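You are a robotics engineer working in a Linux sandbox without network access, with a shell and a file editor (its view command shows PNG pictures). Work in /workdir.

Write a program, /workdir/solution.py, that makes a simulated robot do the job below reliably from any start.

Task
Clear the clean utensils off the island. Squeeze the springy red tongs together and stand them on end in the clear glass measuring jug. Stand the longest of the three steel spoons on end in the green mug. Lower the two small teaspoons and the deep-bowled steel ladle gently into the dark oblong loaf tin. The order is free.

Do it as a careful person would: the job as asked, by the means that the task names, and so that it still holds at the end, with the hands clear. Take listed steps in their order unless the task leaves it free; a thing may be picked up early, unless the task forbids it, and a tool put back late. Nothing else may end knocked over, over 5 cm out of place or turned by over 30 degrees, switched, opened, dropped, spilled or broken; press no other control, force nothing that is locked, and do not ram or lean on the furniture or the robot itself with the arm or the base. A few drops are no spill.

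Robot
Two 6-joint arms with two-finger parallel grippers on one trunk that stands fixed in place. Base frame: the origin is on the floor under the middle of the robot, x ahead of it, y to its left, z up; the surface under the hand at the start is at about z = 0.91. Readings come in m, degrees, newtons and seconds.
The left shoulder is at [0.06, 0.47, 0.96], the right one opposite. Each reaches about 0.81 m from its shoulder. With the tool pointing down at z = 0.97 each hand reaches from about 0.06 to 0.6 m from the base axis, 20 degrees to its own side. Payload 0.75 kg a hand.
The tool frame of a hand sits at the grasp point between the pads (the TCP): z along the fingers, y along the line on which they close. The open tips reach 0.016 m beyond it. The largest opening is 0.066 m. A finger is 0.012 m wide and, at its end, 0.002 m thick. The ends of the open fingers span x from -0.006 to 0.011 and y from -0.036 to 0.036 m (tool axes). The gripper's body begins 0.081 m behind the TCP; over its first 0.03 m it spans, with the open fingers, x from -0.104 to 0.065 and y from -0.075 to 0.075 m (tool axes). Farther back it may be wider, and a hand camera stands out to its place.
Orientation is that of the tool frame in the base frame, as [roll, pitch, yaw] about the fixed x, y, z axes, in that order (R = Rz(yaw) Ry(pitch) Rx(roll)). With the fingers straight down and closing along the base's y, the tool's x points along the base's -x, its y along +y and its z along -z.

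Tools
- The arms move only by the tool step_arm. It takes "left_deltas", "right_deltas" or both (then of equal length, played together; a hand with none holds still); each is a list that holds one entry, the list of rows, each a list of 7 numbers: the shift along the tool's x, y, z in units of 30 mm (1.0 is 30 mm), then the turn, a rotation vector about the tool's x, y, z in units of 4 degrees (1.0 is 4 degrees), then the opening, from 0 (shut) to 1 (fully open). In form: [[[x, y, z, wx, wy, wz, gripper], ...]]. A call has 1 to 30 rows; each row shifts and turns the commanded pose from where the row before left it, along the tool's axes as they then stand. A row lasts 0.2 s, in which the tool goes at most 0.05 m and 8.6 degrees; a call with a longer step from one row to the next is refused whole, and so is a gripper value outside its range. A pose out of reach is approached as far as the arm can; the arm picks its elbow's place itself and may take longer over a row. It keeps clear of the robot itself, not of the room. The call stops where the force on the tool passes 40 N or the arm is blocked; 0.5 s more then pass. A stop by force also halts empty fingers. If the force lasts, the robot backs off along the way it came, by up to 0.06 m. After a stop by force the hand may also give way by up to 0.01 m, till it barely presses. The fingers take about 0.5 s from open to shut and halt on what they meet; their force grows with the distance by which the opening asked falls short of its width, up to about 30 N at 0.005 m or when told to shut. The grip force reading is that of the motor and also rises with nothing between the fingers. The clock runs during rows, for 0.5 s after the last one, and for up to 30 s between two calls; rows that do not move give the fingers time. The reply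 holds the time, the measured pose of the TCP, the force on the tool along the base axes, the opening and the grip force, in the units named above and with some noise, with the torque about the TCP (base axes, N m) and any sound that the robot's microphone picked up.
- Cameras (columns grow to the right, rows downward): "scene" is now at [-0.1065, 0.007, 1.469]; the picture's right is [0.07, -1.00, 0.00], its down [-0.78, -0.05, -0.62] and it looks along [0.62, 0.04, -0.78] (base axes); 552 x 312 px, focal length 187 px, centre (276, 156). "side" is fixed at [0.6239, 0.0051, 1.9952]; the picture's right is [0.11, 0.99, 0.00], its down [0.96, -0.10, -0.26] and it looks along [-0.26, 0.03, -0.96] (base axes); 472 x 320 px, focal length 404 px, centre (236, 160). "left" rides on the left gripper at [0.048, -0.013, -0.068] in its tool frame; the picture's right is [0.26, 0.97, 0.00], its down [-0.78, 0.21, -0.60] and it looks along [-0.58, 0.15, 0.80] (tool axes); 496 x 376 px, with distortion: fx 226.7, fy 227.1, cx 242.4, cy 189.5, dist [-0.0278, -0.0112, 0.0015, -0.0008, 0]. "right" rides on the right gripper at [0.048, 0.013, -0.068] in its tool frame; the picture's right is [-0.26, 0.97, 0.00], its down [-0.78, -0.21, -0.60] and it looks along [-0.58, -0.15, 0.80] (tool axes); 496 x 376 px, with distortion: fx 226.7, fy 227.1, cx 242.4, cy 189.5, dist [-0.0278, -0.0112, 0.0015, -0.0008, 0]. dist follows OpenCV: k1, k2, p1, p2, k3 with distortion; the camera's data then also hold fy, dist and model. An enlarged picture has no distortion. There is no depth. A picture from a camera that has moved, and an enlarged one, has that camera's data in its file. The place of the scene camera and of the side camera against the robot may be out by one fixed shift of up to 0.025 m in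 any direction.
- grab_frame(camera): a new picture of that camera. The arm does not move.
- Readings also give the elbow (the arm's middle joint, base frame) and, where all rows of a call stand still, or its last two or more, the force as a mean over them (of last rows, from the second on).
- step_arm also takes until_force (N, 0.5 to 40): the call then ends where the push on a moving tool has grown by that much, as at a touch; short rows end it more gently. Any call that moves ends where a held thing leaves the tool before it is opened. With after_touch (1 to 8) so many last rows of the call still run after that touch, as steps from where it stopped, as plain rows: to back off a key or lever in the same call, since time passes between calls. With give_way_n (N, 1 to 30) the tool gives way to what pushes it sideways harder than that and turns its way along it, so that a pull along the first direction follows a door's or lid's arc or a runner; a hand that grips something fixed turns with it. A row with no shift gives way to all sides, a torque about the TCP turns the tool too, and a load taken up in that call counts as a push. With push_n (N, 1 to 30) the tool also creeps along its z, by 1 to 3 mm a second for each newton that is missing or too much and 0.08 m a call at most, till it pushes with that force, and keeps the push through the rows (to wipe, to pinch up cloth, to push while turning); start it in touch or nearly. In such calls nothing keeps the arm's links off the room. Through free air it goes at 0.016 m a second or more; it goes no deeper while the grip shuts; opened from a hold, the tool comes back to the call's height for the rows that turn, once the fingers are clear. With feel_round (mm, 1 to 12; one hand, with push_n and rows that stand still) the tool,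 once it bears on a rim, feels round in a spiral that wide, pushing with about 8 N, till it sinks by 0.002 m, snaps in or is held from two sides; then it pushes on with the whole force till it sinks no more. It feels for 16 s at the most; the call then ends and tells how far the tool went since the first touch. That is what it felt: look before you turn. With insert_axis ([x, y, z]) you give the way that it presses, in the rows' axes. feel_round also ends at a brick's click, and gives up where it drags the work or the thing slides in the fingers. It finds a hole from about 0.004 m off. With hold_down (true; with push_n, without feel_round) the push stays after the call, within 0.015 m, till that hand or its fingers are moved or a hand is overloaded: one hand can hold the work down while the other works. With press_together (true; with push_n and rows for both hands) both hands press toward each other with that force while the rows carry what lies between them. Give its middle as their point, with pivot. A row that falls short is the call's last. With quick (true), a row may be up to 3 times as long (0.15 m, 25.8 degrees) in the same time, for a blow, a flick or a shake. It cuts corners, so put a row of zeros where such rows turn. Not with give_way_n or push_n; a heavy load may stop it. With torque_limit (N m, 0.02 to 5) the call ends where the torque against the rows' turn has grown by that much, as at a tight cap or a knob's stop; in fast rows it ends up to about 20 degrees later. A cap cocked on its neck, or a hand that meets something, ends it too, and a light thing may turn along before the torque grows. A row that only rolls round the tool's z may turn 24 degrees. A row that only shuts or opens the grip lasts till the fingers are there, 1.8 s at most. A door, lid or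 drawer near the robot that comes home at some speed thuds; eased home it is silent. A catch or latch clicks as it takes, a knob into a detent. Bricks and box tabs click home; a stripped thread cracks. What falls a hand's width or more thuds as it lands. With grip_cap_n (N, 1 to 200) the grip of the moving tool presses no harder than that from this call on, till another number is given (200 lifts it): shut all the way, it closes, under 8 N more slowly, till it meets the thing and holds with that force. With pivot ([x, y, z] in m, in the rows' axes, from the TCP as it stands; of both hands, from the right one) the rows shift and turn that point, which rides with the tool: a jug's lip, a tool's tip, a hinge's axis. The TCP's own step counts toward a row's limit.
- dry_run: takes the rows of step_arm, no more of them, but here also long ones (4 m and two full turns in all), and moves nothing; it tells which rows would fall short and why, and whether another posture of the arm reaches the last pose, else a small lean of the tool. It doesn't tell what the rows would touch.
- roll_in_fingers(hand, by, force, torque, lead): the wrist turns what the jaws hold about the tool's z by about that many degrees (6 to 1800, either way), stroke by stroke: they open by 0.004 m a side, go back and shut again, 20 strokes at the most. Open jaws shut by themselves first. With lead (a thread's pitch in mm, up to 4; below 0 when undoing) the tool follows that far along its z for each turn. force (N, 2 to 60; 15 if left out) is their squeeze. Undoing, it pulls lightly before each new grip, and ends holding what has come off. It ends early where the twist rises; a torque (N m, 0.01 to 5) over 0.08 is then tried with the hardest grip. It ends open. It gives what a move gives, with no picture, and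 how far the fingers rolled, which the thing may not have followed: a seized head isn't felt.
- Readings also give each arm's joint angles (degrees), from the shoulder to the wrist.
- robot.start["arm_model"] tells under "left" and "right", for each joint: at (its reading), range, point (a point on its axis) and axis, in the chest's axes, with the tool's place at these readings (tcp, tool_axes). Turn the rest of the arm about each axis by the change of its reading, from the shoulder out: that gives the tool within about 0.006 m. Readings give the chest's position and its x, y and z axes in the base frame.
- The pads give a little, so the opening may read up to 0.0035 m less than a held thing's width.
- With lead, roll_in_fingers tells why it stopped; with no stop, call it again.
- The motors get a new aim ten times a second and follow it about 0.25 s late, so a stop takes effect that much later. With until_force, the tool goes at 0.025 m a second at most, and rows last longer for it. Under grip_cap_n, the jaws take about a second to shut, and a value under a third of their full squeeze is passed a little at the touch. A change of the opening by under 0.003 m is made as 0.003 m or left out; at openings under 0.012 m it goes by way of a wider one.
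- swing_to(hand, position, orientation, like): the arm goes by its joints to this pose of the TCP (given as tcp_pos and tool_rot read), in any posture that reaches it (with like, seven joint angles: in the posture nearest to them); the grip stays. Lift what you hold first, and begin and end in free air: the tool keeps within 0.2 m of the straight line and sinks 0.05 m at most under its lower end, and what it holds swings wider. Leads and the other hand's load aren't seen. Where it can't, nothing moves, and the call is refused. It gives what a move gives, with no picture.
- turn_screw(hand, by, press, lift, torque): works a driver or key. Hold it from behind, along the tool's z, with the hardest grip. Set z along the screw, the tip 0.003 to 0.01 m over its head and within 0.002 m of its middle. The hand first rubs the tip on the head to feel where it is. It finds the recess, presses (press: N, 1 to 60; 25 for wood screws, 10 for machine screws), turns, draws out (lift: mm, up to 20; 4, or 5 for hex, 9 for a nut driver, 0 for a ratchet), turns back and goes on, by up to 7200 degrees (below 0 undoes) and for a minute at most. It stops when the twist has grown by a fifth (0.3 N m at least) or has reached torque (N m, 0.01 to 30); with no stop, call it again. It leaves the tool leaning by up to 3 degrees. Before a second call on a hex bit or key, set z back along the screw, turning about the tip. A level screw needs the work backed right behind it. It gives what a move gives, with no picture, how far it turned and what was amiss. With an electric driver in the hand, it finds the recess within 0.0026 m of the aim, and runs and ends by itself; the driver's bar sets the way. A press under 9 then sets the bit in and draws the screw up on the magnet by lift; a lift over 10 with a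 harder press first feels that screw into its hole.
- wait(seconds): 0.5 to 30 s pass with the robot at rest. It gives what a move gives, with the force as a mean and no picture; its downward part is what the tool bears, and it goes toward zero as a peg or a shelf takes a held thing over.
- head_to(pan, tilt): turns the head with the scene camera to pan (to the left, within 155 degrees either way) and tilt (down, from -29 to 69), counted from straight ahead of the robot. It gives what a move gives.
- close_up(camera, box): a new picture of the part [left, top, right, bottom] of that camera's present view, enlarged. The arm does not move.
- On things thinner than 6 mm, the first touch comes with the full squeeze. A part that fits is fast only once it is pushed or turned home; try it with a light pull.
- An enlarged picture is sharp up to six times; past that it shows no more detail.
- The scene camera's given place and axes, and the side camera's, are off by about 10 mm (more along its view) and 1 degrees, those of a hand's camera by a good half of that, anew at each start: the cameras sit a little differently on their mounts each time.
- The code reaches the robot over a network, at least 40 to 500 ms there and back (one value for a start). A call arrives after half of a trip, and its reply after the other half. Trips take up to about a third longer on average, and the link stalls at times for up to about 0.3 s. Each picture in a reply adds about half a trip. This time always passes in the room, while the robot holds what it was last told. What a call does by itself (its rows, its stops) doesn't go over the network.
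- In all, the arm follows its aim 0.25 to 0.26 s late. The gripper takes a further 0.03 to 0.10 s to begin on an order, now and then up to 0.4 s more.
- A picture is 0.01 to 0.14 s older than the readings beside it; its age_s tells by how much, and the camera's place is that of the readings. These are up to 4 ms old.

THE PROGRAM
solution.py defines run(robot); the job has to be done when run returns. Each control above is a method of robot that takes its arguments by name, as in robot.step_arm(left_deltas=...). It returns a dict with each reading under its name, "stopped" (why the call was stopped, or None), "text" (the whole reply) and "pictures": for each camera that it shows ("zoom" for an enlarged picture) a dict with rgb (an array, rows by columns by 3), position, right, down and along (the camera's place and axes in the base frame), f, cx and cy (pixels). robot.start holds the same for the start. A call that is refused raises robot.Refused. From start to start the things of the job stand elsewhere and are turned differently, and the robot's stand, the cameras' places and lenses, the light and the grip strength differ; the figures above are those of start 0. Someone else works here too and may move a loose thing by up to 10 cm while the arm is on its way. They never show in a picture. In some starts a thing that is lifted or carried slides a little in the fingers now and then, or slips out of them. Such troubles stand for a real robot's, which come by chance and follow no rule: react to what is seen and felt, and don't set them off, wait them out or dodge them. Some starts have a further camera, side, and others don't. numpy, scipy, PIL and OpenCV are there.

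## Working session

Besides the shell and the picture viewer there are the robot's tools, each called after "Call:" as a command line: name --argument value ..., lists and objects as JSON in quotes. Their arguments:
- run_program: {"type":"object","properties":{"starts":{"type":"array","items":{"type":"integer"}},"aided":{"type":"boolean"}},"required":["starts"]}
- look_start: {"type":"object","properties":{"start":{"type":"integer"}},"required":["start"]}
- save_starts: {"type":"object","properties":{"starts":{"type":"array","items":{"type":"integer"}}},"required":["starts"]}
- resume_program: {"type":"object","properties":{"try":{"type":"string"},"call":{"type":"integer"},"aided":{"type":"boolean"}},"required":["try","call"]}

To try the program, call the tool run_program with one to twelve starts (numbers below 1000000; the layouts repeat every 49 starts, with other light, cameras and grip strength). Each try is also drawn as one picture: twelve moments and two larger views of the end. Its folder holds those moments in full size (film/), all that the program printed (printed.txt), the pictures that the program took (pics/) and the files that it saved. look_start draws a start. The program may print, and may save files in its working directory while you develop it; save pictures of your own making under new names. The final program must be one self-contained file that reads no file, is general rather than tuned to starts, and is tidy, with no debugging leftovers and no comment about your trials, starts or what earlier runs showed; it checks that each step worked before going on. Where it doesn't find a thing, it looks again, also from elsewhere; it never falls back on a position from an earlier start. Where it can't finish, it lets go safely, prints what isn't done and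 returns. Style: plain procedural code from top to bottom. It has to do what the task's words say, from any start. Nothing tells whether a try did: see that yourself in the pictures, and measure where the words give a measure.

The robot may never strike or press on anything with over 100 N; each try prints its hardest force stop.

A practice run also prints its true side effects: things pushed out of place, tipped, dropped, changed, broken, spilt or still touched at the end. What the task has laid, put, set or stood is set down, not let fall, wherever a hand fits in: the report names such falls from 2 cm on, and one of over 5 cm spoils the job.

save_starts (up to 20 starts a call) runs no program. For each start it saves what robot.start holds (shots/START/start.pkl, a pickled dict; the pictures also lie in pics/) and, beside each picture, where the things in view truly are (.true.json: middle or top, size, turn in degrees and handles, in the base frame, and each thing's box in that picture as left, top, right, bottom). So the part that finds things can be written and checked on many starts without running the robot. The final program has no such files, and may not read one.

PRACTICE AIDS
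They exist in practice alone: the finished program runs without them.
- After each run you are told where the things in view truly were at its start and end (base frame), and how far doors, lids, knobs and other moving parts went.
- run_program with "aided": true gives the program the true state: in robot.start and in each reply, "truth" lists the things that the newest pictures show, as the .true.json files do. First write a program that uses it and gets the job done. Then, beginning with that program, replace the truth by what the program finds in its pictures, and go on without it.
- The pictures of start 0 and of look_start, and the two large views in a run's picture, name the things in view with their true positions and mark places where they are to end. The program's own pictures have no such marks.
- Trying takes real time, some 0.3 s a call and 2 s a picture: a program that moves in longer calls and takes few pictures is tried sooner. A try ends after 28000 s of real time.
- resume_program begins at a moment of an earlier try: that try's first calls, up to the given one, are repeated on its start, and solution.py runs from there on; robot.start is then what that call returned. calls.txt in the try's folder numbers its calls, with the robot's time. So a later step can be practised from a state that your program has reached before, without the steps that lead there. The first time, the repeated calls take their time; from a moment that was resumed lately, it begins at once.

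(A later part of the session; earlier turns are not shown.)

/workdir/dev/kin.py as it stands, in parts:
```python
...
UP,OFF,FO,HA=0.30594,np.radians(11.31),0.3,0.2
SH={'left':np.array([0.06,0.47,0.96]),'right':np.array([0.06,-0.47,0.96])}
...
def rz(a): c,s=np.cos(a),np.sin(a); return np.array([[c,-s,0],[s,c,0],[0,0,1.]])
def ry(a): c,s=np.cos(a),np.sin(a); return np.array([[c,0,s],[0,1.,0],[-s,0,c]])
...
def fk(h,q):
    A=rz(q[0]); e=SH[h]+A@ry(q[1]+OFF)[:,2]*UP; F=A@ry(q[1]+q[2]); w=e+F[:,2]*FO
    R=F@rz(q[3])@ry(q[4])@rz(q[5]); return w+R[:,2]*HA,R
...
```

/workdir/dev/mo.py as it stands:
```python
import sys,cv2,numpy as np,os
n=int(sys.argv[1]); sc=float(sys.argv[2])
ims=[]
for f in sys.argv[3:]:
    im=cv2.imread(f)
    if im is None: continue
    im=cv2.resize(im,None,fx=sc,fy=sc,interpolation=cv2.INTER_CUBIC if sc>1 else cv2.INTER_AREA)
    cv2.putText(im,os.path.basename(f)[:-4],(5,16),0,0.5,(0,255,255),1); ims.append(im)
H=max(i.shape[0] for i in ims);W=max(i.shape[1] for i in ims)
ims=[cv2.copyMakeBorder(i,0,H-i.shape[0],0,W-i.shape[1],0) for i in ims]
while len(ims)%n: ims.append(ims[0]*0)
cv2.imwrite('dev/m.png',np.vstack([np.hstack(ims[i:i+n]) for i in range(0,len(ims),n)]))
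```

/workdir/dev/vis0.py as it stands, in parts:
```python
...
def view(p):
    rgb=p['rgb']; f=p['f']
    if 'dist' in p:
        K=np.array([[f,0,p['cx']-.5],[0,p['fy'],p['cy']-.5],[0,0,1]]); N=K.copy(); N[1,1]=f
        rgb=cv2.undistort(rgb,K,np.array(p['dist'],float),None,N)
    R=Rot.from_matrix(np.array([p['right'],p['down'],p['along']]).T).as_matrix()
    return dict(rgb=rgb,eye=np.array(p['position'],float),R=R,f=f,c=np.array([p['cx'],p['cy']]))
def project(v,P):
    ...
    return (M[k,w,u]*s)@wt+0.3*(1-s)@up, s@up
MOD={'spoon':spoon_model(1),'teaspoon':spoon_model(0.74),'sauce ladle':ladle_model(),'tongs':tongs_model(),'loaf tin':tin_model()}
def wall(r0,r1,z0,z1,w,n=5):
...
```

```bash
cd /workdir && cat > dev/t7.py <<'E'
import sys; sys.path.insert(0,'dev')
from kin import *; import pickle
from scipy.optimize import least_squares
np.set_printoptions(precision=1,suppress=True,linewidth=200)
D=pickle.load(open('dev/reg.pkl','rb'))
def pred(z,o,h):
    q=o['q']; p0,R0=fk(h,q); p1,R1=fk(h,q+z[:6]); dR=R1@R0.T
    return p1+dR@(o['eye']-p0)+R1@z[6:9], dR@Rot.from_rotvec(R0@z[9:12]).as_matrix()
A=[]
for (s,h),O in D.items():
    def res(z):
        r=[z[:6]/0.07,z[6:9]/0.004,z[9:]/0.008]
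        for o in O:
            e,dR=pred(z,o,h); r+=[(e-o['eye']-o['x'][:3])/0.004,(Rot.from_matrix(dR).as_rotvec()-o['x'][3:])/0.012]
        return np.concatenate(r)
    z=least_squares(res,np.zeros(12),loss='soft_l1').x
    rr=res(z)[12:].reshape(-1,6); dx=np.array([o['dx'] for o in O])
    print(s,h[0],'dq',np.degrees(z[:6]),'mount',z[6:9]*1000,np.degrees(z[9:]),' rms',np.sqrt((rr**2).mean(0))*[4,4,4,.69,.69,.69],'rep %.1f %.1f'%(np.abs(dx[:,:3]).max()*1000,np.degrees(np.abs(dx[:,3:]).max())))
    A.append(z)
A=np.array(A); print(np.degrees(A[:,:6].mean(0)),np.degrees(A[:,:6].std(0)),A[:,6:9].mean(0)*1000,A[:,6:9].std(0)*1000,np.degrees(A[:,9:].std(0)))
E
python dev/t7.py; python dev/mo.py 1 0.75 dev/reg6.png dev/reg43.png
```

```text
0 l dq [ 0.5 -0.3  0.3 -0.6  1.   1.6] mount [-10.3   1.7   5.4] [-0.1 -0.   0. ]  rms [3.6 2.  2.  0.6 0.3 0.2] rep 2.1 0.3
0 r dq [ 3.2  1.1 -1.2 -7.6 -0.8  4.7] mount [-3.8 -2.3 -2.9] [-0.3  0.   0.1]  rms [2.7 6.3 4.4 0.5 0.4 0.6] rep 4.2 0.4
1 l dq [ 2.1 -0.5  0.1 -4.1  1.  -1.3] mount [-1.6 -4.2 -0. ] [-0.4 -0.   0. ]  rms [2.5 1.8 3.5 0.4 0.4 0.3] rep 2.6 0.4
1 r dq [ 0.7  0.7 -1.1 -0.2 -0.8 -1.5] mount [  7.8  -0.6 -11.9] [-0.4 -0.  -0. ]  rms [1.4 2.1 2.9 0.5 0.2 0.5] rep 2.6 0.3
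13 l dq [ 1.  -0.2  1.2 -2.5 -1.6 -2.4] mount [-2.8  1.9  2.6] [ 0.   0.1 -0. ]  rms [1.8 0.9 6.8 0.2 0.3 0.2] rep 3.6 0.4
13 r dq [-0.1 -0.3 -0.3  3.  -0.5 -2.1] mount [  1.3   7.2 -11. ] [-0.8 -0.1 -0.1]  rms [3.8 4.  8.5 0.6 0.1 0.4] rep 5.7 0.5
16 l dq [ 0.4 -0.8  0.6 -1.1 -1.  -1.3] mount [ 0.8 -4.1 -2.8] [-0.3 -0.2  0. ]  rms [3.  2.4 3.6 0.4 0.4 0.3] rep 3.6 0.6
16 r dq [ 1.   2.2 -2.6 -2.3  2.3  4.1] mount [ 0.6  2.5 -1. ] [0.  0.5 0. ]  rms [1.9 2.5 1.8 0.6 0.3 0.3] rep 6.4 0.5
2 l dq [ 0.1 -0.6  0.2 -0.7 -1.9 -0.4] mount [ 1.5  3.8 -8. ] [ 0.1 -0.1 -0. ]  rms [2.7 1.9 3.9 0.2 0.5 0.3] rep 5.2 0.7
2 r dq [ 1.7 -0.8 -0.1 -2.8 -2.3  6.6] mount [ 2.2  1.9 -2.2] [-0.7 -0.1  0. ]  rms [3.4 4.8 3.7 0.6 0.3 0.5] rep 6.1 0.9
20 l dq [ 1.1 -0.1 -0.2 -2.4  0.   2.2] mount [  4.4  -2.  -11.4] [-0.3 -0.2  0. ]  rms [2.1 2.6 3.8 0.3 0.4 0.5] rep 2.1 0.3
20 r dq [-0.2  0.8 -1.5  0.1  1.7 -1.6] mount [2.6 2.7 1.4] [-0.  -0.3 -0. ]  rms [1.3 5.1 4.6 0.9 0.3 0.4] rep 3.8 0.6
25 l dq [ 3.6 -1.5  1.5 -8.6 -1.4 -0.6] mount [ 0.8  1.5 -1. ] [-0.7  0.1 -0. ]  rms [7.  2.4 5.1 0.3 0.9 0.5] rep 8.3 1.4
25 r dq [ 1.   1.  -1.3 -1.6 -0.   4.1] mount [-5.7  0.3  0.2] [-0.2 -0.1  0. ]  rms [4.3 4.3 3.  0.6 0.7 0.5] rep 3.5 0.5
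33 l dq [ 1.8 -0.8  1.1 -3.5  0.1  2. ] mount [-1.8 -0.   2.2] [-0.7 -0.1  0. ]  rms [2.4 3.  2.2 0.7 0.2 0.4] rep 5.7 0.8
33 r dq [ 0.4  0.5 -1.3 -0.8  1.5  0.1] mount [ 0.8 -0.6 -3.3] [-0.2  0.2  0. ]  rms [2.4 2.9 4.4 0.5 0.4 0.4] rep 3.6 0.5
41 l dq [ 1.7 -0.6  0.7 -3.7  0.3 -0.7] mount [-5.5  1.  -2.6] [-0.3  0.7 -0. ]  rms [4.1 3.  2.2 0.4 0.5 0.5] rep 3.8 0.6
41 r dq [ 0.7 -0.1 -0.9  1.5 -1.5  1.5] mount [-3.6  4.9 -4.6] [-1.   0.1 -0. ]  rms [4.3 4.3 6.  0.4 0.3 0.6] rep 4.9 0.5
43 l dq [ 0.4 -0.5  0.2 -1.2 -1.2  1.7] mount [ 4.   1.  -4.1] [ 0.   0.2 -0. ]  rms [1.2 1.8 2.5 0.2 0.3 0.2] rep 3.9 0.6
43 r dq [ 1.7  1.9 -2.3 -2.1  0.3  1.6] mount [ 5.3  1.6 -5.5] [-0.1  0.   0. ]  rms [5.1 3.1 3.1 0.7 0.2 0.8] rep 3.8 0.5
6 l dq [ 0.9 -0.3  0.6 -1.4  0.9  2.1] mount [-2.8 -3.3  1.8] [-0.3  0.3  0.1]  rms [3.2 2.7 4.2 0.3 0.5 0.2] rep 4.6 1.0
6 r dq [ 2.3  0.8 -1.5 -5.5  0.4  2.7] mount [ 4.7  0.5 -5. ] [-0.6 -0.3  0. ]  rms [2.8 4.6 3.9 0.6 0.6 0.8] rep 3.2 0.5
7 l dq [-1.1 -0.1 -0.7  3.1  0.4  2.1] mount [ 0.4 -0.  -2.1] [-0.  -0.2  0. ]  rms [1.  3.  2.5 0.5 0.2 0.3] rep 3.9 0.6
7 r dq [-0.3  1.4 -0.8 -0.6  2.6  0.1] mount [-4.4  0.8 -1.3] [ 0.2  0.2 -0. ]  rms [2.5 3.7 6.1 0.6 0.3 0.2] rep 5.7 0.8
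[ 1.   0.1 -0.4 -1.9 -0.   1.1] [1.1 0.9 1.1 2.7 1.3 2.3] [-0.2  0.7 -2.8] [4.1 2.6 4.4] [0.3 0.2 0. ]
```

View /workdir/dev/m.png

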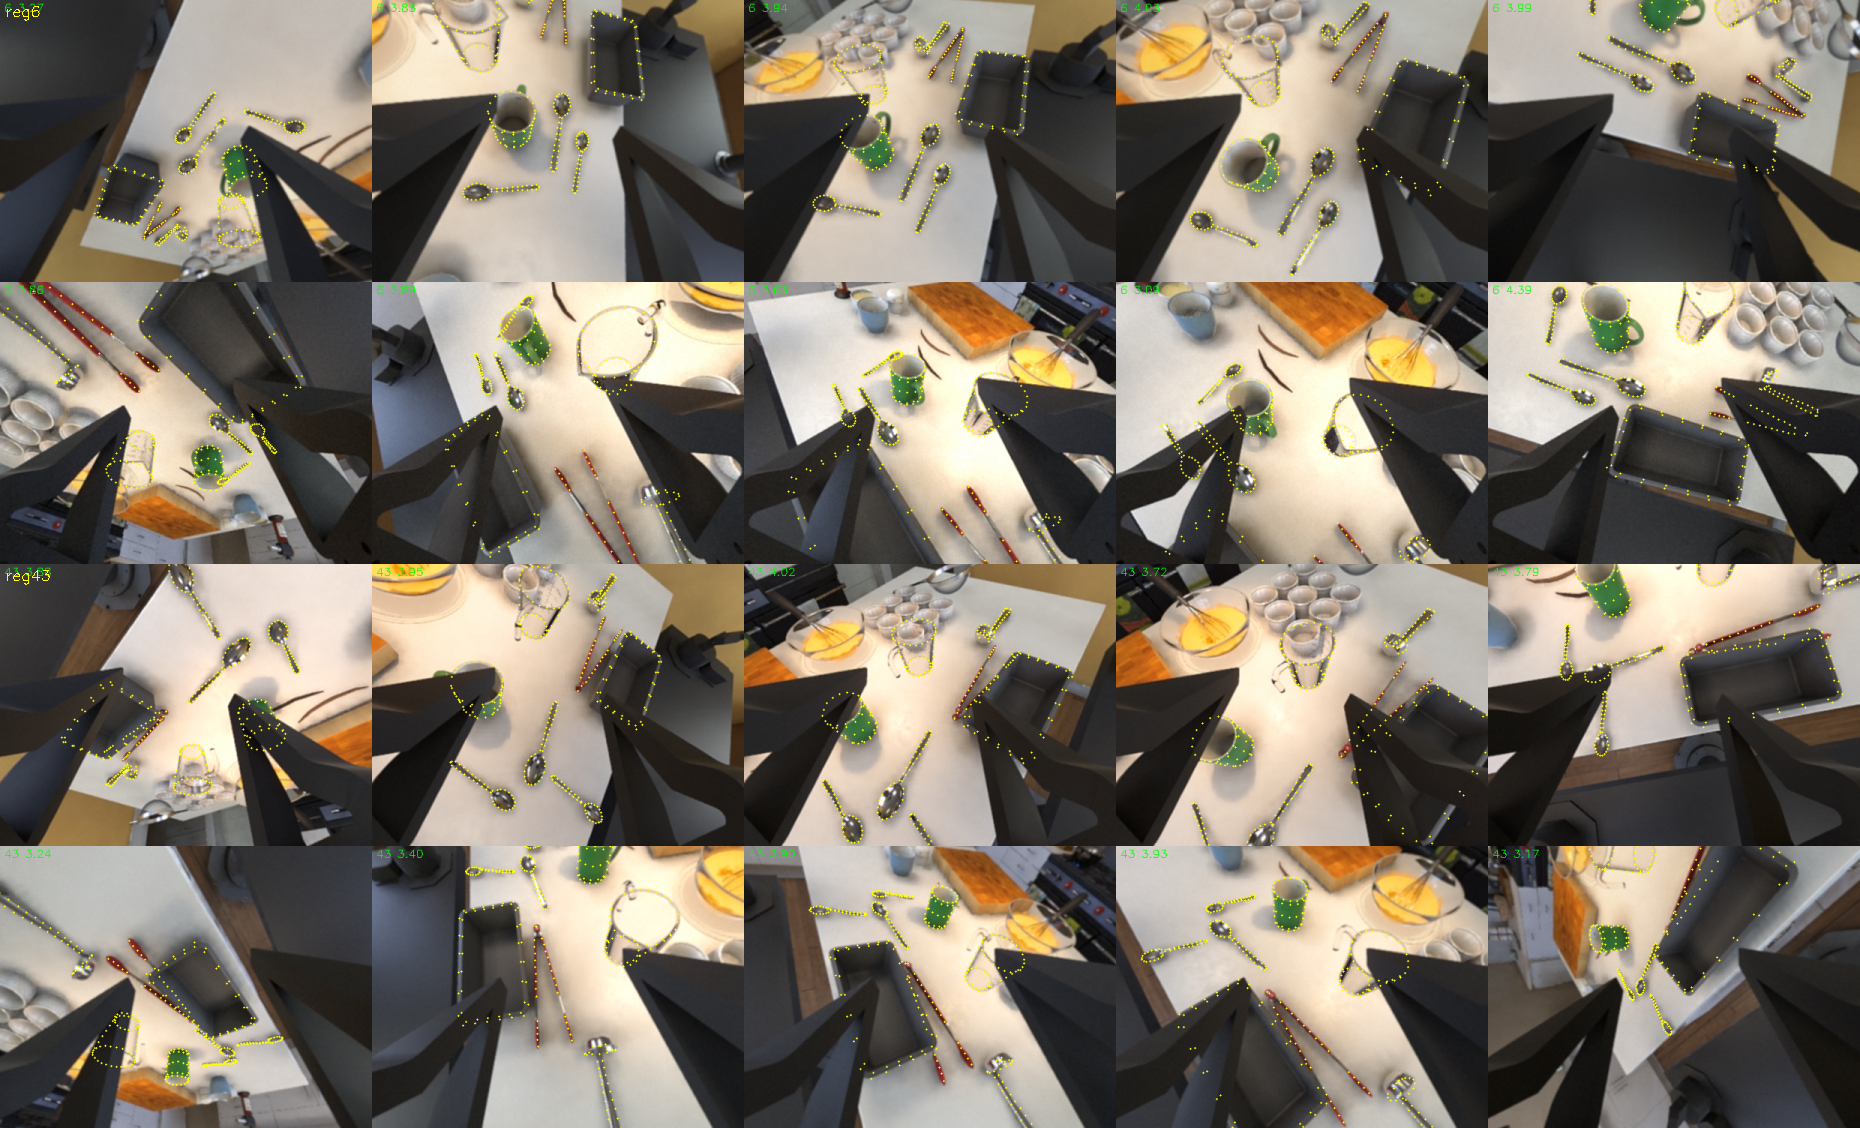

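```bash
cd /workdir && cat > dev/t8.py <<'E'
import sys; sys.path.insert(0,'dev')
from kin import *; import pickle
np.set_printoptions(precision=2,suppress=True,linewidth=200)
D=pickle.load(open('dev/reg.pkl','rb'))
def frames(h,q):
    A=rz(q[0]); s=SH[h]; e=s+A@ry(q[1]+OFF)[:,2]*UP; F=A@ry(q[1]+q[2]); w=e+F[:,2]*FO; G=F@rz(q[3]); R=G@ry(q[4])@rz(q[5])
    return [(s,A[:,2]),(s,A[:,1]),(e,A[:,1]),(w,F[:,2]),(w,G[:,1]),(w,R[:,2])],R,(s,e,w)
def torque(h,q):
    J,R,(s,e,w)=frames(h,q)
    M=[((s+e)/2,0.8,1),((e+w)/2,0.6,2),(w-(w-e)*0.15,0.3,3),(w+R@[-0.005,0,0.08],0.75,5)]
    return np.array([sum(np.cross(c-p,[0,0,-9.81*m])@a for c,m,k in M if k>=j) for j,(p,a) in enumerate(J)])
def jac(h,o):
    J,R,_=frames(h,o['q']); return np.array([np.r_[np.cross(a,o['eye']-p),a] for p,a in J]).T,R
W=1/np.r_[[0.003]*3,[0.007]*3]
def fit(glob,loc=None,show=True):
    K=list(D); rows=[];rhs=[]; n=None
    for i,k in enumerate(K):
        for o in D[k]:
            h=k[1]; J,R=jac(h,o); tau=torque(h,o['q']); sg=np.sign(o['cmd']-o['prev']); lag=o['q']-o['cmd']
            Z=np.zeros((3,3)); M=np.block([[R,Z],[Z,R]])
            cam=np.r_[o['R'][:,2]*(o['eye'][2]-0.91)/max(0.5,-o['R'][2,2]),0,0,0][:,None]
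            env=dict(J=J,tau=tau,sg=sg,lag=lag,M=M,cam=cam,np=np,q=o['q'],I=np.eye(6))
            L=np.c_[J*0.05,M*np.r_[[0.004]*3,[0.007]*3]]
            if loc: L=np.c_[L,eval(loc,env)]
            G=eval(glob,env); n=L.shape[1]; r=np.zeros((6,n*len(K)+G.shape[1])); r[:,i*n:i*n+n]=L; r[:,n*len(K):]=G
            rows.append(r*W[:,None]); rhs.append(o['x']*W)
    A=np.vstack(rows); b=np.concatenate(rhs); P=np.diag(np.r_[np.ones(n*len(K)),np.ones(G.shape[1])*1e-3])
    H=A.T@A+P; z=np.linalg.solve(H,A.T@b); r=(b-A@z).reshape(-1,6)/W
    ev=-0.5*(((b-A@z)**2).sum()+z@P@z)-0.5*np.linalg.slogdet(H[:n*len(K),:n*len(K)])[1]
    print(glob,'|',loc,'\n  rms',np.sqrt((r**2).mean(0))*np.r_[[1000]*3,[57.3]*3],'ev %.0f'%ev,'glob',z[n*len(K):],'+-',np.sqrt(np.diag(np.linalg.inv(H)))[n*len(K):])
    return z[:n*len(K)].reshape(len(K),n)
if __name__=='__main__':
  fit('J[:,:0]')
  fit('J*sg/57.3')
  fit('J[:,1:]*tau[1:]/57.3')
  fit('J[:,1:]*np.sign(tau[1:])/57.3')
  fit('np.c_[M[:,:3]/1000,cam/100]')
  fit('J*q/100')
  fit('J[:,:0]','I[:,:3]*0.004')
  fit('J[:,:0]','I[:,3:]*0.006')
  fit('J[:,:0]','cam*0.01')
  fit('J[:,:0]','J*q*0.01')
  fit('J[:,:0]','J*sg*0.005')
  fit('J[:,:0]','J*tau*0.005')
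  fit('np.c_[J[:,1:5]*tau[1:5]/57.3,J*sg/57.3,cam/100,I[:,:3]/1000]')
E
python dev/t8.py
```

```text
J[:,:0] | None 
  rms [3.2  3.39 4.12 0.47 0.41 0.39] ev -1065 glob [] +- []
J*sg/57.3 | None 
  rms [3.18 3.35 4.16 0.45 0.4  0.39] ev -1055 glob [ 0.01 -0.05 -0.04 -0.11 -0.11  0.08] +- [0.04 0.03 0.05 0.05 0.05 0.05]
J[:,1:]*tau[1:]/57.3 | None 
  rms [3.19 3.38 4.21 0.44 0.39 0.38] ev -1055 glob [-0.04  0.08  0.57 -0.45  4.11] +- [0.02 0.12 0.18 0.33 4.63]
J[:,1:]*np.sign(tau[1:])/57.3 | None 
  rms [3.22 3.4  4.12 0.45 0.41 0.38] ev -1060 glob [ 0.13 -0.37  0.12 -0.09 -0.05] +- [0.59 0.59 0.04 0.59 0.04]
np.c_[M[:,:3]/1000,cam/100] | None 
  rms [3.23 3.4  4.07 0.46 0.41 0.38] ev -1054 glob [ 0.89  0.97 -5.41  0.4 ] +- [1.97 0.87 2.59 0.75]
J*q/100 | None 
  rms [3.2  3.37 4.22 0.44 0.4  0.38] ev -1053 glob [ 0.24 -0.76 -0.25 -0.43  0.22  0.05] +- [0.22 0.4  0.35 0.16 0.18 0.05]
J[:,:0] | I[:,:3]*0.004 
  rms [2.32 2.39 3.6  0.39 0.38 0.27] ev -951 glob [] +- []
J[:,:0] | I[:,3:]*0.006 
  rms [2.96 3.04 3.9  0.39 0.36 0.31] ev -1006 glob [] +- []
J[:,:0] | cam*0.01 
  rms [3.22 3.42 4.06 0.46 0.41 0.38] ev -1054 glob [] +- []
J[:,:0] | J*q*0.01 
  rms [2.97 3.2  3.98 0.41 0.34 0.37] ev -1090 glob [] +- []
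J[:,:0] | J*sg*0.005 
  rms [3.03 2.88 3.66 0.38 0.36 0.38] ev -1068 glob [] +- []
J[:,:0] | J*tau*0.005 
  rms [3.18 3.26 4.11 0.44 0.38 0.38] ev -1076 glob [] +- []
np.c_[J[:,1:5]*tau[1:5]/57.3,J*sg/57.3,cam/100,I[:,:3]/1000] | None 
  rms [2.99 2.83 3.88 0.38 0.37 0.3 ] ev -947 glob [-0.01  0.2   0.59  0.07 -0.05 -0.   -0.05 -0.11 -0.13 -0.02  0.08 -2.9   8.49  4.82] +- [0.04 0.13 0.26 0.4  0.05 0.04 0.08 0.08 0.06 0.05 0.32 0.8  0.66 1.01]
```

```bash
cd /workdir && cat > dev/t9.py <<'E'
from t8 import *
import t8
ALL=dict(D)
for h in('left','right'):
    t8.D={k:v for k,v in ALL.items() if k[1]==h}; print('=====',h)
    fit('J[:,:0]')
    fit('I[:,:3]/1000')
    fit('I[:,3:]/57.3')
    fit('M*np.r_[[.001]*3,[1/57.3]*3]')
    fit('np.c_[I[:,:3]/1000,J[:,1:5]*tau[1:5]/57.3]')
    fit('np.c_[I[:,:3]/1000,J*sg/57.3]')
    z=fit('I[:,:3]/1000','I[:,:3]*0.004')
    z=fit('I[:,:3]/1000','I[:,3:5]*0.006')
    z=fit('I[:,:3]/1000','J*sg*0.004')
    z=fit('I[:,:3]/1000','J*tau*0.003')
    z=fit('I[:,:3]/1000','cam*0.01')
E
python dev/t9.py
```

```text
===== left
J[:,:0] | None 
  rms [3.13 2.52 3.79 0.36 0.43 0.31] ev -471 glob [] +- []
I[:,:3]/1000 | None 
  rms [2.94 2.13 3.55 0.28 0.43 0.26] ev -436 glob [ 2.7   6.46 -0.29] +- [1.01 1.08 1.09]
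I[:,3:]/57.3 | None 
  rms [2.98 2.09 3.46 0.3  0.42 0.26] ev -433 glob [-0.62  0.68 -0.59] +- [0.17 0.18 0.17]
M*np.r_[[.001]*3,[1/57.3]*3] | None 
  rms [3.07 2.49 3.78 0.36 0.45 0.29] ev -465 glob [-1.57  0.38 -1.79 -0.34  0.07  0.46] +- [1.27 1.42 1.29 0.13 0.13 0.84]
np.c_[I[:,:3]/1000,J[:,1:5]*tau[1:5]/57.3] | None 
  rms [2.93 2.16 3.52 0.28 0.42 0.26] ev -433 glob [ 2.95  6.   -0.02  0.02  0.07  0.51 -0.24] +- [1.02 1.12 1.12 0.03 0.17 0.26 0.47]
np.c_[I[:,:3]/1000,J*sg/57.3] | None 
  rms [2.94 2.13 3.33 0.28 0.41 0.26] ev -427 glob [ 1.88  5.08 -0.47 -0.02  0.11  0.05 -0.18 -0.14  0.1 ] +- [1.23 1.26 1.2  0.06 0.05 0.08 0.08 0.07 0.08]
I[:,:3]/1000 | I[:,:3]*0.004 
  rms [2.61 1.73 3.43 0.26 0.42 0.21] ev -429 glob [ 2.55  6.54 -0.04] +- [1.53 1.59 1.59]
I[:,:3]/1000 | I[:,3:5]*0.006 
  rms [2.89 2.06 3.44 0.27 0.42 0.24] ev -433 glob [ 2.41  6.15 -0.47] +- [1.02 1.1  1.17]
I[:,:3]/1000 | J*sg*0.004 
  rms [2.91 2.03 3.26 0.25 0.38 0.25] ev -452 glob [ 2.43  5.57 -0.43] +- [1.1  1.18 1.15]
I[:,:3]/1000 | J*tau*0.003 
  rms [2.92 2.1  3.5  0.28 0.42 0.26] ev -442 glob [ 2.81  6.34 -0.27] +- [1.02 1.11 1.1 ]
I[:,:3]/1000 | cam*0.01 
  rms [2.95 2.1  3.51 0.28 0.43 0.25] ev -432 glob [ 2.75  6.48 -0.28] +- [1.04 1.14 1.26]
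===== right
J[:,:0] | None 
  rms [3.28 4.07 4.43 0.55 0.38 0.46] ev -594 glob [] +- []
I[:,:3]/1000 | None 
  rms [2.6  3.16 4.03 0.49 0.37 0.31] ev -495 glob [-7.64  4.25  8.7 ] +- [0.99 1.11 1.09]
I[:,3:]/57.3 | None 
  rms [3.02 3.49 4.21 0.46 0.34 0.3 ] ev -510 glob [-1.12  0.23 -1.03] +- [0.17 0.19 0.17]
M*np.r_[[.001]*3,[1/57.3]*3] | None 
  rms [3.36 4.06 4.29 0.55 0.4  0.43] ev -570 glob [ 1.24  3.55 -6.51 -0.54 -0.01  1.57] +- [1.28 1.41 1.3  0.13 0.13 0.84]
np.c_[I[:,:3]/1000,J[:,1:5]*tau[1:5]/57.3] | None 
  rms [2.59 3.15 4.09 0.43 0.31 0.3 ] ev -481 glob [-7.77  4.21  9.34 -0.07  0.28  1.09 -0.51] +- [1.   1.15 1.11 0.03 0.17 0.26 0.47]
np.c_[I[:,:3]/1000,J*sg/57.3] | None 
  rms [2.61 3.13 4.09 0.45 0.32 0.31] ev -483 glob [-8.42  4.21  9.63 -0.08 -0.11 -0.02 -0.23 -0.09 -0.12] +- [1.2  1.31 1.2  0.06 0.05 0.08 0.08 0.07 0.08]
I[:,:3]/1000 | I[:,:3]*0.004 
  rms [1.97 2.73 3.59 0.47 0.35 0.27] ev -476 glob [-7.45  4.28  8.63] +- [1.52 1.6  1.59]
I[:,:3]/1000 | I[:,3:5]*0.006 
  rms [2.54 3.09 3.96 0.46 0.33 0.29] ev -490 glob [-7.33  4.14  7.99] +- [1.01 1.12 1.17]
I[:,:3]/1000 | J*sg*0.004 
  rms [2.46 2.75 3.79 0.4  0.32 0.3 ] ev -498 glob [-7.99  3.97  9.04] +- [1.08 1.22 1.14]
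I[:,:3]/1000 | J*tau*0.003 
  rms [2.53 3.15 4.05 0.47 0.33 0.31] ev -498 glob [-7.92  3.75  8.69] +- [1.   1.13 1.09]
I[:,:3]/1000 | cam*0.01 
  rms [2.58 3.11 4.01 0.49 0.36 0.31] ev -492 glob [-7.78  4.    9.12] +- [1.02 1.18 1.26]
```

```bash
cd /workdir && mkdir -p src && cat > src/p1.py <<'E'
"""Clear the utensils off the island: teaspoons and ladle into the loaf tin, the long spoon
into the mug, the tongs into the measuring jug.

The things are found by fitting outline models to the head camera's pictures. Each arm is then
calibrated against that map with its own camera. Every utensil is looked at again before it is
gripped, measured in the hand before it goes in, set down by touch and checked afterwards.
Lengths are in metres, angles in radians, poses are 4 x 4 matrices (often stacks of them).
"""
from types import SimpleNamespace

import cv2
import numpy as np
from numpy import degrees, pi, radians
from numpy.linalg import inv, norm
from scipy.optimize import least_squares
from scipy.spatial import cKDTree
from scipy.spatial.transform import Rotation

TABLE = 0.91
RANDOM = np.random.default_rng(0)


class Trouble(Exception):
    """A step did not work out; the message says which."""


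# ---------------------------------------------------------------- geometry

def pose(x=0.0, y=0.0, z=0.0, roll=0.0, pitch=0.0, yaw=0.0):
    """The pose with this position and these turns about x, y and z; arrays give a stack."""
    values = np.stack(np.broadcast_arrays(x, y, z, roll, pitch, yaw), -1).astype(float)
    flat = values.reshape(-1, 6)
    result = np.tile(np.eye(4), (len(flat), 1, 1))
    result[:, :3, :3] = Rotation.from_euler("xyz", flat[:, 3:]).as_matrix()
    result[:, :3, 3] = flat[:, :3]
    return result.reshape(values.shape[:-1] + (4, 4))


def place_of(frame):
    return frame[..., :3, 3]


def carried(frame, points):
    """Points given in a frame (or in each of a stack), in the frame's parent."""
    return np.asarray(points) @ np.swapaxes(frame[..., :3, :3], -1, -2) + frame[..., None, :3, 3]


def step_between(start, end):
    """Shift and rotation vector from one pose to another, in the first one's axes."""
    change = inv(start) @ end
    return place_of(change), Rotation.from_matrix(change[..., :3, :3]).as_rotvec()


def over(value, limit):
    return np.maximum(value - limit, 0)


def search(rate, start, spread, levels, count=200):
    """Evolve parameter rows towards the highest rate(rows, level); gives the best and its rate."""
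    best = np.atleast_2d(start).astype(float)
    for done, level in enumerate(levels):
        first, second, third = best[RANDOM.integers(len(best), size=(3, count))]
        noise = RANDOM.normal(size=first.shape) * spread * 0.03 ** (done / (len(levels) - 1))
        rows = np.vstack([best, first + (second - third) * RANDOM.uniform(0, 0.7, (count, 1)) + noise])
        rates = rate(rows, level)
        best = rows[np.argsort(-rates)[:max(12, count // 40)]]
    return best[0], rates.max()


# ---------------------------------------------------------------- the arms' kinematics

SIDE = {"left": 1, "right": -1}
JOINT_SIGNS = {"left": np.array([-1, 1, 1, -1, 1, -1]), "right": np.ones(6)}
JOINT_ZEROS = radians([0, 11.31, -11.31, 0, 0, 0])
JOINT_LOW = radians([-100, -60, 15, -150, 14, -167])
JOINT_HIGH = radians([100, 79, 160, 150, 120, 167])
UPPER_ARM, FOREARM, HAND = 0.30594, 0.3, 0.2
WRIST_REACH = 0.595


def shoulder(arm):
    return np.array([0.06, 0.47 * SIDE[arm.name], 0.96])


def chain(arm, joints):
    """Poses of elbow, wrist and tool for these joint angles, on an ideal arm."""
    swing, lift, bend, twist, flex, spin = np.moveaxis(joints, -1, 0)
    elbow = pose(*shoulder(arm), pitch=lift, yaw=swing) @ pose(z=UPPER_ARM)
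    wrist = elbow @ pose(pitch=bend) @ pose(z=FOREARM)
    return elbow, wrist, wrist @ pose(pitch=flex, yaw=twist) @ pose(z=HAND, yaw=spin)


def tool_pose(arm, joints=None):
    """Where the calibrated arm's tool is in the map at these joint readings (or at present)."""
    return arm.base @ chain(arm, (arm.joints if joints is None else joints) + arm.offsets)[2]


def joints_for(arm, tool):
    """Joint readings for a tool pose. Beyond the wrist's reach the tool leans about its TCP."""
    tool = inv(arm.base) @ tool
    point = place_of(tool) - shoulder(arm)
    distance = norm(point, axis=-1, keepdims=True)
    allowed = np.arccos(np.clip((distance ** 2 + HAND ** 2 - WRIST_REACH ** 2) / (2 * distance * HAND), -1, 1))
    angle = np.arccos(np.clip((tool[..., :3, 2] * point).sum(-1, keepdims=True) / distance, -1, 1))
    axis = np.cross(tool[..., :3, 2], point)
    lean = axis / (norm(axis, axis=-1, keepdims=True) + 1e-9) * over(angle, allowed)
    axes = Rotation.from_rotvec(lean.reshape(-1, 3)).as_matrix().reshape(lean.shape + (3,)) @ tool[..., :3, :3]
    x, y, z = np.moveaxis(point - HAND * axes[..., 2], -1, 0)
    span = np.minimum(x * x + y * y + z * z, WRIST_REACH ** 2)
    bend = np.arccos(np.clip((span - UPPER_ARM ** 2 - FOREARM ** 2) / (2 * UPPER_ARM * FOREARM), -1, 1))
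    swing = np.arctan2(y, x)
    lift = np.arctan2(np.hypot(x, y), z) - np.arctan2(FOREARM * np.sin(bend), UPPER_ARM + FOREARM * np.cos(bend))
    rest = np.swapaxes(pose(pitch=lift + bend, yaw=swing)[..., :3, :3], -1, -2) @ axes
    twist = np.arctan2(rest[..., 1, 2], rest[..., 0, 2])
    flex = np.arccos(np.clip(rest[..., 2, 2], -1, 1))
    spin = np.arctan2(rest[..., 2, 1], -rest[..., 2, 0])
    return (np.stack([swing, lift, bend, twist, flex, spin], -1) - arm.offsets + pi) % (2 * pi) - pi


E
cat > src/p2.py <<'E'
# ---------------------------------------------------------------- models of the things
# A model has a row for each point: position, tangent, cue and weight (below 0: the cue should be
# absent). The origin is under the thing's middle; x points to the bowl or the tips.

EDGE, BUSY, RED, GREEN, DARK = -1, 8, 9, 10, 11


def part(points, cue, weight):
    points = np.asarray(points, float)
    tangents = np.gradient(points, axis=0) if len(points) > 1 else np.ones((1, 3))
    return np.c_[points, tangents, np.full(len(points), cue), np.full(len(points), weight / len(points))]


def line(x, y, z):
    return np.stack(np.broadcast_arrays(x, y, z), -1).astype(float)


def arc(long, wide, z, count, half_angle=None, x=0.0):
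    half = radians(half_angle or 180 - 180 / count)
    angles = np.linspace(-half, half, count)
    return line(x + long * np.cos(angles), wide * np.sin(angles), z)


def strip(x, half, z, weight):
    """A flat handle: two edges with a clear table beside them."""
    return [piece for side in (-1, 1) for piece in (
        part(line(x, side * half, z), EDGE, weight / 2),
        part(line(x, side * (half + 0.01), z), BUSY, -weight / 3))]


def spoon_model(size):
    x = np.linspace(-0.088, 0.027, 10)
    half = np.interp(x, [-0.08, 0.029], [0.006, 0.0026])
    z = np.interp(x, [-0.075, -0.05, -0.026, 0, 0.027], [0.0025, 0.0045, 0.008, 0.013, 0.0165])
    return np.vstack(strip(x * size, half * size, z * size, 0.48) + [
        part(line(-0.0945, [-0.002, 0.002], 0.003) * size, EDGE, 0.1),
        part(line(-0.0945 * size - np.array([0.009, 0.016]), 0, 0.003), BUSY, -0.15),
        part(arc(0.031, 0.0195, 0.013, 16, 150, 0.0635) * size, EDGE, 0.42),
        part(arc(0.031 * size + 0.01, 0.0195 * size + 0.011, 0.011 * size, 10, 140, 0.0635 * size), BUSY, -0.25)])


def ladle_model():
    x = np.linspace(-0.092, 0.05, 12)
    half = np.interp(x, [-0.095, -0.03, 0.02], [0.01, 0.007, 0.0055])
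    z = np.interp(x, [-0.095, -0.039, 0, 0.03, 0.066], [0.032, 0.019, 0.010, 0.004, 0.002])
    rim = arc(0.028, 0.028, 0, 12, 140)
    return np.vstack(strip(x, half, z, 0.55) + [
        part(line(-0.099, [-0.006, 0.006], 0.028), EDGE, 0.07),
        part([[-0.112, 0, 0.025]], BUSY, -0.07),
        part(line(0.069, rim[:, 1], 0.03 + rim[:, 0]), EDGE, 0.28),
        part(line(0.08, [0, 0.012, -0.012, 0], [0.03, 0.035, 0.035, 0.045]), BUSY, 0.1)])


def tongs_model(gape):
    """Red grips and tips with bare steel between them; gape is half the distance of the tips."""
    pieces = [part([[-0.127, 0, 0.026], [-0.137, 0, 0.015]], RED, 0.08)]
    for side in (-1, 1):
        for x, beside, weight in ((np.linspace(-0.1, 0.037, 9), 0, 0.27), (np.linspace(0.089, 0.138, 5), 0, 0.19),
                                  (np.array([0.045, 0.063, 0.081, 0.148]), 0, -0.12),
                                  (np.linspace(-0.1, 0.13, 6), 0.028, -0.1)):
            y = side * (np.interp(x, [-0.127, 0.142], [0.0065, gape]) + beside)
            pieces.append(part(line(x, y, 0.015), RED, weight))
    return np.vstack(pieces)


def oblong(long, wide, z, count):
    along = np.linspace(-0.85, 0.85, count)
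    return [edge for side in (-1, 1) for edge in (line(long * along, side * wide, z),
                                                  line(side * long, wide * along, z))]


def tin_model():
    return np.vstack([part(edge, cue, weight)
                      for grow, cue, weight in ((0, EDGE, 0.15), (-0.006, DARK, 0.1), (0.007, DARK, -0.08))
                      for edge in oblong(0.125 + grow, 0.065 + grow, 0.07, 6)])


def flanks(foot, top, low, high, weight):
    """The outline of a round vessel, whose model is always turned to face the camera."""
    return [part(line(0, side * np.linspace(foot, top, 6), np.linspace(low, high, 6)), EDGE, weight / 2)
            for side in (-1, 1)]


def mug_model():
    return np.vstack(flanks(0.039, 0.039, 0.012, 0.085, 0.16) + [
        part(arc(0.0385, 0.0385, 0.095, 16), EDGE, 0.3),
        part(arc(0.038, 0.038, 0.002, 7, 70), EDGE, 0.12),
        part(np.vstack([arc(0.039, 0.039, z, 5, 55) for z in (0.012, 0.05, 0.086)]), GREEN, 0.42),
        part(np.vstack([arc(0.02, 0.02, 0.095, 5), arc(0.05, 0.05, 0, 5, 70)]), GREEN, -0.3)])


def jug_model():
    return np.vstack(flanks(0.041, 0.053, 0.012, 0.105, 0.26) + [
        part(arc(0.054, 0.054, 0.118, 24), EDGE, 0.36),
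        part(arc(0.04, 0.04, 0.001, 10, 100), EDGE, 0.18),
        part(arc(0.035, 0.035, 0.007, 16), EDGE, 0.2),
        part(np.vstack([arc(0.02, 0.02, 0.007, 6), arc(0.053, 0.053, 0, 6, 70)]), BUSY, -0.3)])


MODELS = {"tin": tin_model(), "mug": mug_model(), "tongs": tongs_model(0.0345), "jug": jug_model(),
          "ladle": ladle_model(), "spoon": spoon_model(1), "teaspoon": spoon_model(0.74)}
ROUND = ("mug", "jug")


# ---------------------------------------------------------------- pictures

def given_camera(picture):
    frame = np.eye(4)
    axes = np.array([picture["right"], picture["down"], picture["along"]], float).T
    frame[:3, :3] = Rotation.from_matrix(axes).as_matrix()
    frame[:3, 3] = picture["position"]
    return frame


def cue_maps(rgb):
    """Maps from 0 to 1: edges in eight directions, any edge, red, green and dark."""
    smooth = cv2.GaussianBlur(rgb.astype(np.float32), (0, 0), 0.9)
    grey = smooth.mean(2)
    light = 8 * (cv2.dilate(grey, np.ones((7, 7))) + 12)
    across, down = cv2.Sobel(grey, cv2.CV_32F, 1, 0) / light, cv2.Sobel(grey, cv2.CV_32F, 0, 1) / light
    slope, direction = np.hypot(across, down), np.arctan2(down, across) + pi / 2
    busy = 1.2 * over(slope, 0.008) / (over(slope, 0.008) + 0.025)
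    ridge = busy * (slope / (cv2.dilate(slope, np.ones((3, 3))) + 1e-6)) ** 1.5
    edges = [ridge * np.square(np.square(np.cos(direction - k * pi / 8))) for k in range(8)]
    red, green, blue = np.moveaxis(smooth, 2, 0)
    tints = [((red - np.maximum(green, blue)) / (red + 10) - 0.25) / 0.2 * ((green - blue) / (red + 10) < 0.15),
             ((green - np.maximum(red, blue)) / (green + 10) - 0.1) / 0.15,
             (0.55 - grey / np.percentile(grey, 85)) / 0.15]
    return np.array(edges + [busy] + [np.clip(tint, 0, 1) for tint in tints], np.float32)


def make_view(picture, camera):
    """A picture without distortion, with its camera's pose in the map and the pixels that count."""
    rgb, focal = picture["rgb"], picture["f"]
    if picture.get("dist") is not None:
        lens = np.array([[focal, 0, picture["cx"] - 0.5], [0, picture["fy"], picture["cy"] - 0.5], [0, 0, 1]])
        plain = lens.copy()
        plain[1, 1] = focal
        rgb = cv2.undistort(rgb, lens, np.array(picture["dist"], float), None, plain)
    seen = np.zeros(rgb.shape[:2], np.float32)
    seen[3:-3, 3:-3] = 1
    return SimpleNamespace(rgb=rgb, camera=camera, focal=focal, centre=np.array([picture["cx"], picture["cy"]]),
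                           seen=seen, cues=cue_maps(rgb), widened={})


def pixels_of(view, points):
    local = carried(inv(view.camera), points)
    return view.centre + view.focal * local[..., :2] / np.maximum(local[..., 2:], 1e-3)


def widened(view, radius):
    """The cue maps, spread so that a model some pixels off still meets them."""
    if radius not in view.widened:
        disc = cv2.getStructuringElement(cv2.MORPH_ELLIPSE, (2 * radius + 1,) * 2)
        view.widened[radius] = np.array([
            cv2.GaussianBlur(cue if index == BUSY else cv2.dilate(cue, disc), (0, 0), 0.6 + 0.5 * radius)
            for index, cue in enumerate(view.cues)])
    return view.widened[radius]


def match(view, model, poses, radius=0):
    """How well the model fits at each pose (1 at best), and how much of it is in sight."""
    frames = (inv(view.camera) @ poses).astype(np.float32)
    model = model.astype(np.float32)
    points = carried(frames, model[:, :3])
    tangents = model[:, 3:6] @ np.swapaxes(frames[..., :3, :3], -1, -2)
    depth = np.maximum(points[..., 2], 1e-3)
    x, y = points[..., 0] / depth, points[..., 1] / depth
    direction = np.arctan2(tangents[..., 1] - y * tangents[..., 2], tangents[..., 0] - x * tangents[..., 2])
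    cue = np.where(model[:, 6] == EDGE, np.rint(direction * (8 / pi)).astype(int) & 7, model[:, 6].astype(int))
    column = np.clip(x * view.focal + view.centre[0], 0, view.seen.shape[1] - 1).astype(int)
    row = np.clip(y * view.focal + view.centre[1], 0, view.seen.shape[0] - 1).astype(int)
    seen, wanted = view.seen[row, column], np.maximum(model[:, 7], 0)
    return (widened(view, radius)[cue, row, column] * seen) @ model[:, 7] + 0.25 * (1 - seen) @ wanted, seen @ wanted


def facing(view, kind, frame):
    """The pose at which a thing's model is seen: round vessels are turned to the camera."""
    if kind not in ROUND:
        return frame
    x, y, z = np.moveaxis(place_of(frame), -1, 0)
    return pose(x, y, z, yaw=np.arctan2(view.camera[1, 3] - y, view.camera[0, 3] - x))


def outline(view, thing):
    model = MODELS[thing.kind]
    points = model[model[:, 7] > 0, :3]
    if thing.kind == "tin":
        points = np.vstack([points] + oblong(0.125, 0.065, 0.07, 2) + oblong(0.112, 0.05, 0, 2))
    return carried(facing(view, thing.kind, thing.pose), points)


def hide(view, points):
    """Leave the convex patch that these points cover out of all further fits."""
    corners = cv2.convexHull(np.clip(pixels_of(view, points), -5000, 5000).astype(np.int32))
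    cv2.fillConvexPoly(view.seen, corners, 0)
    cv2.polylines(view.seen, [corners], True, 0, 3)


def hide_thing(view, thing):
    points = outline(view, thing)
    if thing.kind in ("tin",) + ROUND:
        return hide(view, points)
    x = carried(inv(thing.pose), points)[:, 0]
    for start in np.arange(x.min(), x.max(), 0.02):
        hide(view, points[(x >= start) & (x <= start + 0.045)])


def fit_lying(view, kind, guess, spread=0.008, rise=0.0):
    """Refine the pose of a thing on the table; with rise its height is free too."""
    reach = view.focal * spread / norm(place_of(guess) - place_of(view.camera))
    ray = place_of(inv(guess) @ view.camera)

    def poses(rows):
        x, y, yaw, z = np.moveaxis(rows, -1, 0)
        return guess @ pose(x + z * ray[0] / ray[2], y + z * ray[1] / ray[2], z, yaw=yaw)

    def rate(rows, radius):
        return match(view, MODELS[kind], facing(view, kind, poses(rows)), radius)[0]

    levels = [min(radius, int(reach * 0.7) + 1) for radius in (6, 6, 3, 3, 1, 1, 0, 0, 0, 0)]
    best, score = search(rate, np.zeros(4), [spread, spread, spread * 9, rise], levels, 300)
    return poses(best), score


def candidates(view, kind, count):
    """The likeliest poses of a kind of thing anywhere within reach in this view."""
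    step = 0.005 if kind != "tin" else 0.01
    x, y = np.mgrid[0.15:0.8:step, -0.65:0.65:step].reshape(2, -1)
    model = MODELS[kind]
    probe = {"tin": ([0, 0, 0.07], DARK), "mug": ([0, 0, 0.03], GREEN), "tongs": ([0, 0, 0.015], RED),
             "jug": ([0, 0.054, 0.118], BUSY)}.get(kind, ([0, 0, 0.01], BUSY))
    likely, in_sight = match(view, part([probe[0]], probe[1], 1), pose(x, y, TABLE), 6 if kind == "tongs" else 1)
    spots = np.c_[x, y][(in_sight > 0) & (likely > (0.03 if kind == "jug" else 0.3))]
    yaws = np.arange(0, {"tin": pi, "mug": 0.01, "jug": 0.01}.get(kind, 2 * pi), radians(6))
    if not len(spots):
        return []
    upright = facing(view, kind, pose(*spots.T, TABLE))
    scores = np.array([match(view, model, upright @ pose(yaw=yaw), 2)[0] for yaw in yaws])
    found = []
    for _ in range(count):
        turn, spot = np.unravel_index(scores.argmax(), scores.shape)
        found.append(fit_lying(view, kind, upright[spot] @ pose(yaw=yaws[turn]), 0.004))
        scores[np.ix_(np.cos(yaws - yaws[turn]) > 0.8, norm(spots - spots[spot], axis=1) < 0.03)] = -9
    return found


E
cat > dev/v1.py <<'E'
import sys,glob,pickle,time
exec(open('src/p1.py').read()+open('src/p2.py').read())
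np.set_printoptions(precision=1,suppress=True,linewidth=200)
NAMES={'loaf tin':'tin','mug':'mug','tongs':'tongs','measuring jug':'jug','sauce ladle':'ladle','spoon':'spoon','teaspoon':'teaspoon'}
def truths(lists):
    T={}
    for L in lists:
        for t in L:
            k=NAMES.get(t['name'])
            if k in ROUND:
                if 'top' in t: T[k]=SimpleNamespace(kind=k,pose=pose(*t['top'][:2],TABLE))
            elif k and 'centre' in t:
                P=pose(*t['centre'][:2],TABLE,yaw=radians(t['yaw']))
                if k=='tongs': P=P@pose(-0.0075,-0.0145)
                T[k+str(np.round(t['centre'][:2],2))]=SimpleNamespace(kind=k,pose=P)
    return list(T.values())
def draw(view,things,col=(0,255,255),im=None):
    if im is None: im=view.rgb[:,:,::-1].copy()
    for t in things:
        for u in pixels_of(view,outline(view,t)):
            if abs(u).max()<3000: cv2.circle(im,(int(u[0]),int(u[1])),1,col,-1)
    return im
def sheet(ims,n,f='dev/m.png',sc=1):
    H=max(i.shape[0] for i in ims);W=max(i.shape[1] for i in ims)
    ims=[cv2.copyMakeBorder(i,0,H-i.shape[0],0,W-i.shape[1],0) for i in ims]
    while len(ims)%n: ims.append(ims[0]*0)
    cv2.imwrite(f,cv2.resize(np.vstack([np.hstack(ims[i:i+n]) for i in range(0,len(ims),n)]),None,fx=sc,fy=sc,interpolation=cv2.INTER_AREA if sc<1 else cv2.INTER_CUBIC))
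E
cat > dev/v2.py <<'E'
exec(open('dev/v1.py').read())
# true scene camera from truth, then per-kind bias
B={};CAM={};ims=[]
for d in sorted(glob.glob('runs/006_start*')):
    s=int(d.split('start')[1]); L=pickle.load(open(d+'/log.pkl','rb')); T=truths([l[2].get('truth',[]) for l in L])
    Z=[l[2]['pictures']['zoom'] for l in L if l[0]=='close_up']; V=[make_view(p,given_camera(p)) for p in Z]
    tin=[t for t in T if t.kind=='tin'][0]
    def best(t):
        c=[(match(v,MODELS[t.kind],facing(v,t.kind,t.pose))[1]+v.focal*1e-4-1e-4*norm(pixels_of(v,[place_of(t.pose)])[0]-[276,156]),i) for i,v in enumerate(V)]; return V[max(c)[1]]
    piv=pose(0.45,0,0.92); cam0=V[0].camera
    def rate(rows,r,vs):
        M=piv@pose(*rows.T)@inv(piv)
        return sum(match(v,MODELS[t.kind],M@facing(v,t.kind,t.pose),r)[0] for v,t in vs)
    x,S=search(lambda a,b:rate(a,b,[(v,t) for v in V[:2] for t in T]),np.zeros(6),[.015]*3+[.02]*3,[10,6,6,3,3,1,1,0],1000)
    for v in V: v.camera=inv(piv@pose(*x)@inv(piv))@cam0
    cam1=V[0].camera; P=[(best(t),t) for t in T]
    x,S=search(lambda a,b:rate(a,b,P),np.zeros(6),[.003]*3+[.008]*3,[3,3,1,1,1,0,0,0,0,0],800)
    for v in V: v.camera=inv(piv@pose(*x)@inv(piv))@cam1
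    CAM[s]=V[0].camera; print(s,'S %.2f'%S,(place_of(CAM[s])-place_of(cam0))*1000,degrees(step_between(cam0,CAM[s])[1]))
    for v,t in P:
        f,sc=fit_lying(v,t.kind,t.pose,0.003); g,sg=fit_lying(v,t.kind,t.pose,0.003,0.015)
        a,b=step_between(t.pose,f); B.setdefault(t.kind,[]).append(np.r_[a[:2]*1000,degrees(b[2]),(place_of(f)-place_of(t.pose))[:2]*1000,(g[2,3]-TABLE)*1000,sc*100,sg*100])
    if s in(1,20): ims+=[draw(v,T) for v in V[2:8]]
for k,b in B.items(): print(k,'local x,y,yaw | base x,y | z | scores',np.median(b,0),'sd',np.std(b,0))
pickle.dump(CAM,open('dev/cam006.pkl','wb')); sheet(ims,3)
E
time python dev/v2.py
```

```text
0 S 3.80 [ 3.  17.4  2.6] [-0.5  0.5 -0.2]
1 S 3.76 [-12.1  14.4  -0.6] [ 0.4  0.2 -0.7]
13 S 4.07 [-10.5  -3.8 -30.4] [0.1 0.2 0.3]
16 S 3.83 [  3.1 -16.   -2.5] [ 0.5 -0.8 -1. ]
2 S 3.72 [ -7.6  14.7 -18. ] [ 0.8  0.1 -1. ]
20 S 3.71 [-20.4   1.3   5.4] [-0.3  0.4 -0. ]
25 S 3.83 [ -1.  -13.8 -22.6] [-0.5 -0.1  0.7]
33 S 3.89 [ -0.1 -12.2  -5.1] [-0.7 -0.1  0.5]
41 S 3.91 [ -5.5   1.8 -16.7] [-0.7 -0.6 -0.5]
43 S 3.51 [17.5  7.3 -4.9] [-0.4  0.1 -0.1]
6 S 4.31 [-12.5  11.3 -13.1] [ 0.6  0.4 -1.2]
7 S 4.23 [-8.5 11.5 -8.2] [ 0.4  0.5 -0.7]
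tongs local x,y,yaw | base x,y | z | scores [ -0.7  -4.9   0.2   7.7  -2.4 -19.   79.1  78.8] sd [ 3.6  7.1  0.8  1.5  1.7 12.2 16.7 16.7]
jug local x,y,yaw | base x,y | z | scores [ 2.7 -0.1 -0.6  2.7 -0.1 -2.  43.1 44.7] sd [1.6 0.8 3.1 1.6 0.8 7.9 3.7 3.5]
spoon local x,y,yaw | base x,y | z | scores [ 0.4  0.   0.4  0.3 -0.4 -4.6 39.4 40. ] sd [ 0.5  0.5  0.4  0.4  0.6 10.3  5.6  6.5]
mug local x,y,yaw | base x,y | z | scores [  0.9   0.6   0.8   0.9   0.6 -16.7  72.   75.5] sd [1.2 0.4 2.2 1.2 0.4 5.1 1.6 1.6]
teaspoon local x,y,yaw | base x,y | z | scores [ 0.1 -0.   0.3 -0.1 -0.1 -3.6 43.  44.8] sd [0.6 0.4 0.5 0.6 0.4 5.9 5.8 5.6]
tin local x,y,yaw | base x,y | z | scores [ 0.1  0.   0.2 -0.   0.   0.3 66.4 66.9] sd [0.5 0.5 0.4 0.5 0.5 2.  3.8 3.4]
ladle local x,y,yaw | base x,y | z | scores [ 7.   1.3 -0.6 -1.9  6.9  9.6 40.1 42.6] sd [ 2.   1.8  1.1  1.3  6.1 12.7  2.6  2.4]
real	0m20.043s
user	0m18.206s
sys	0m1.770s
```

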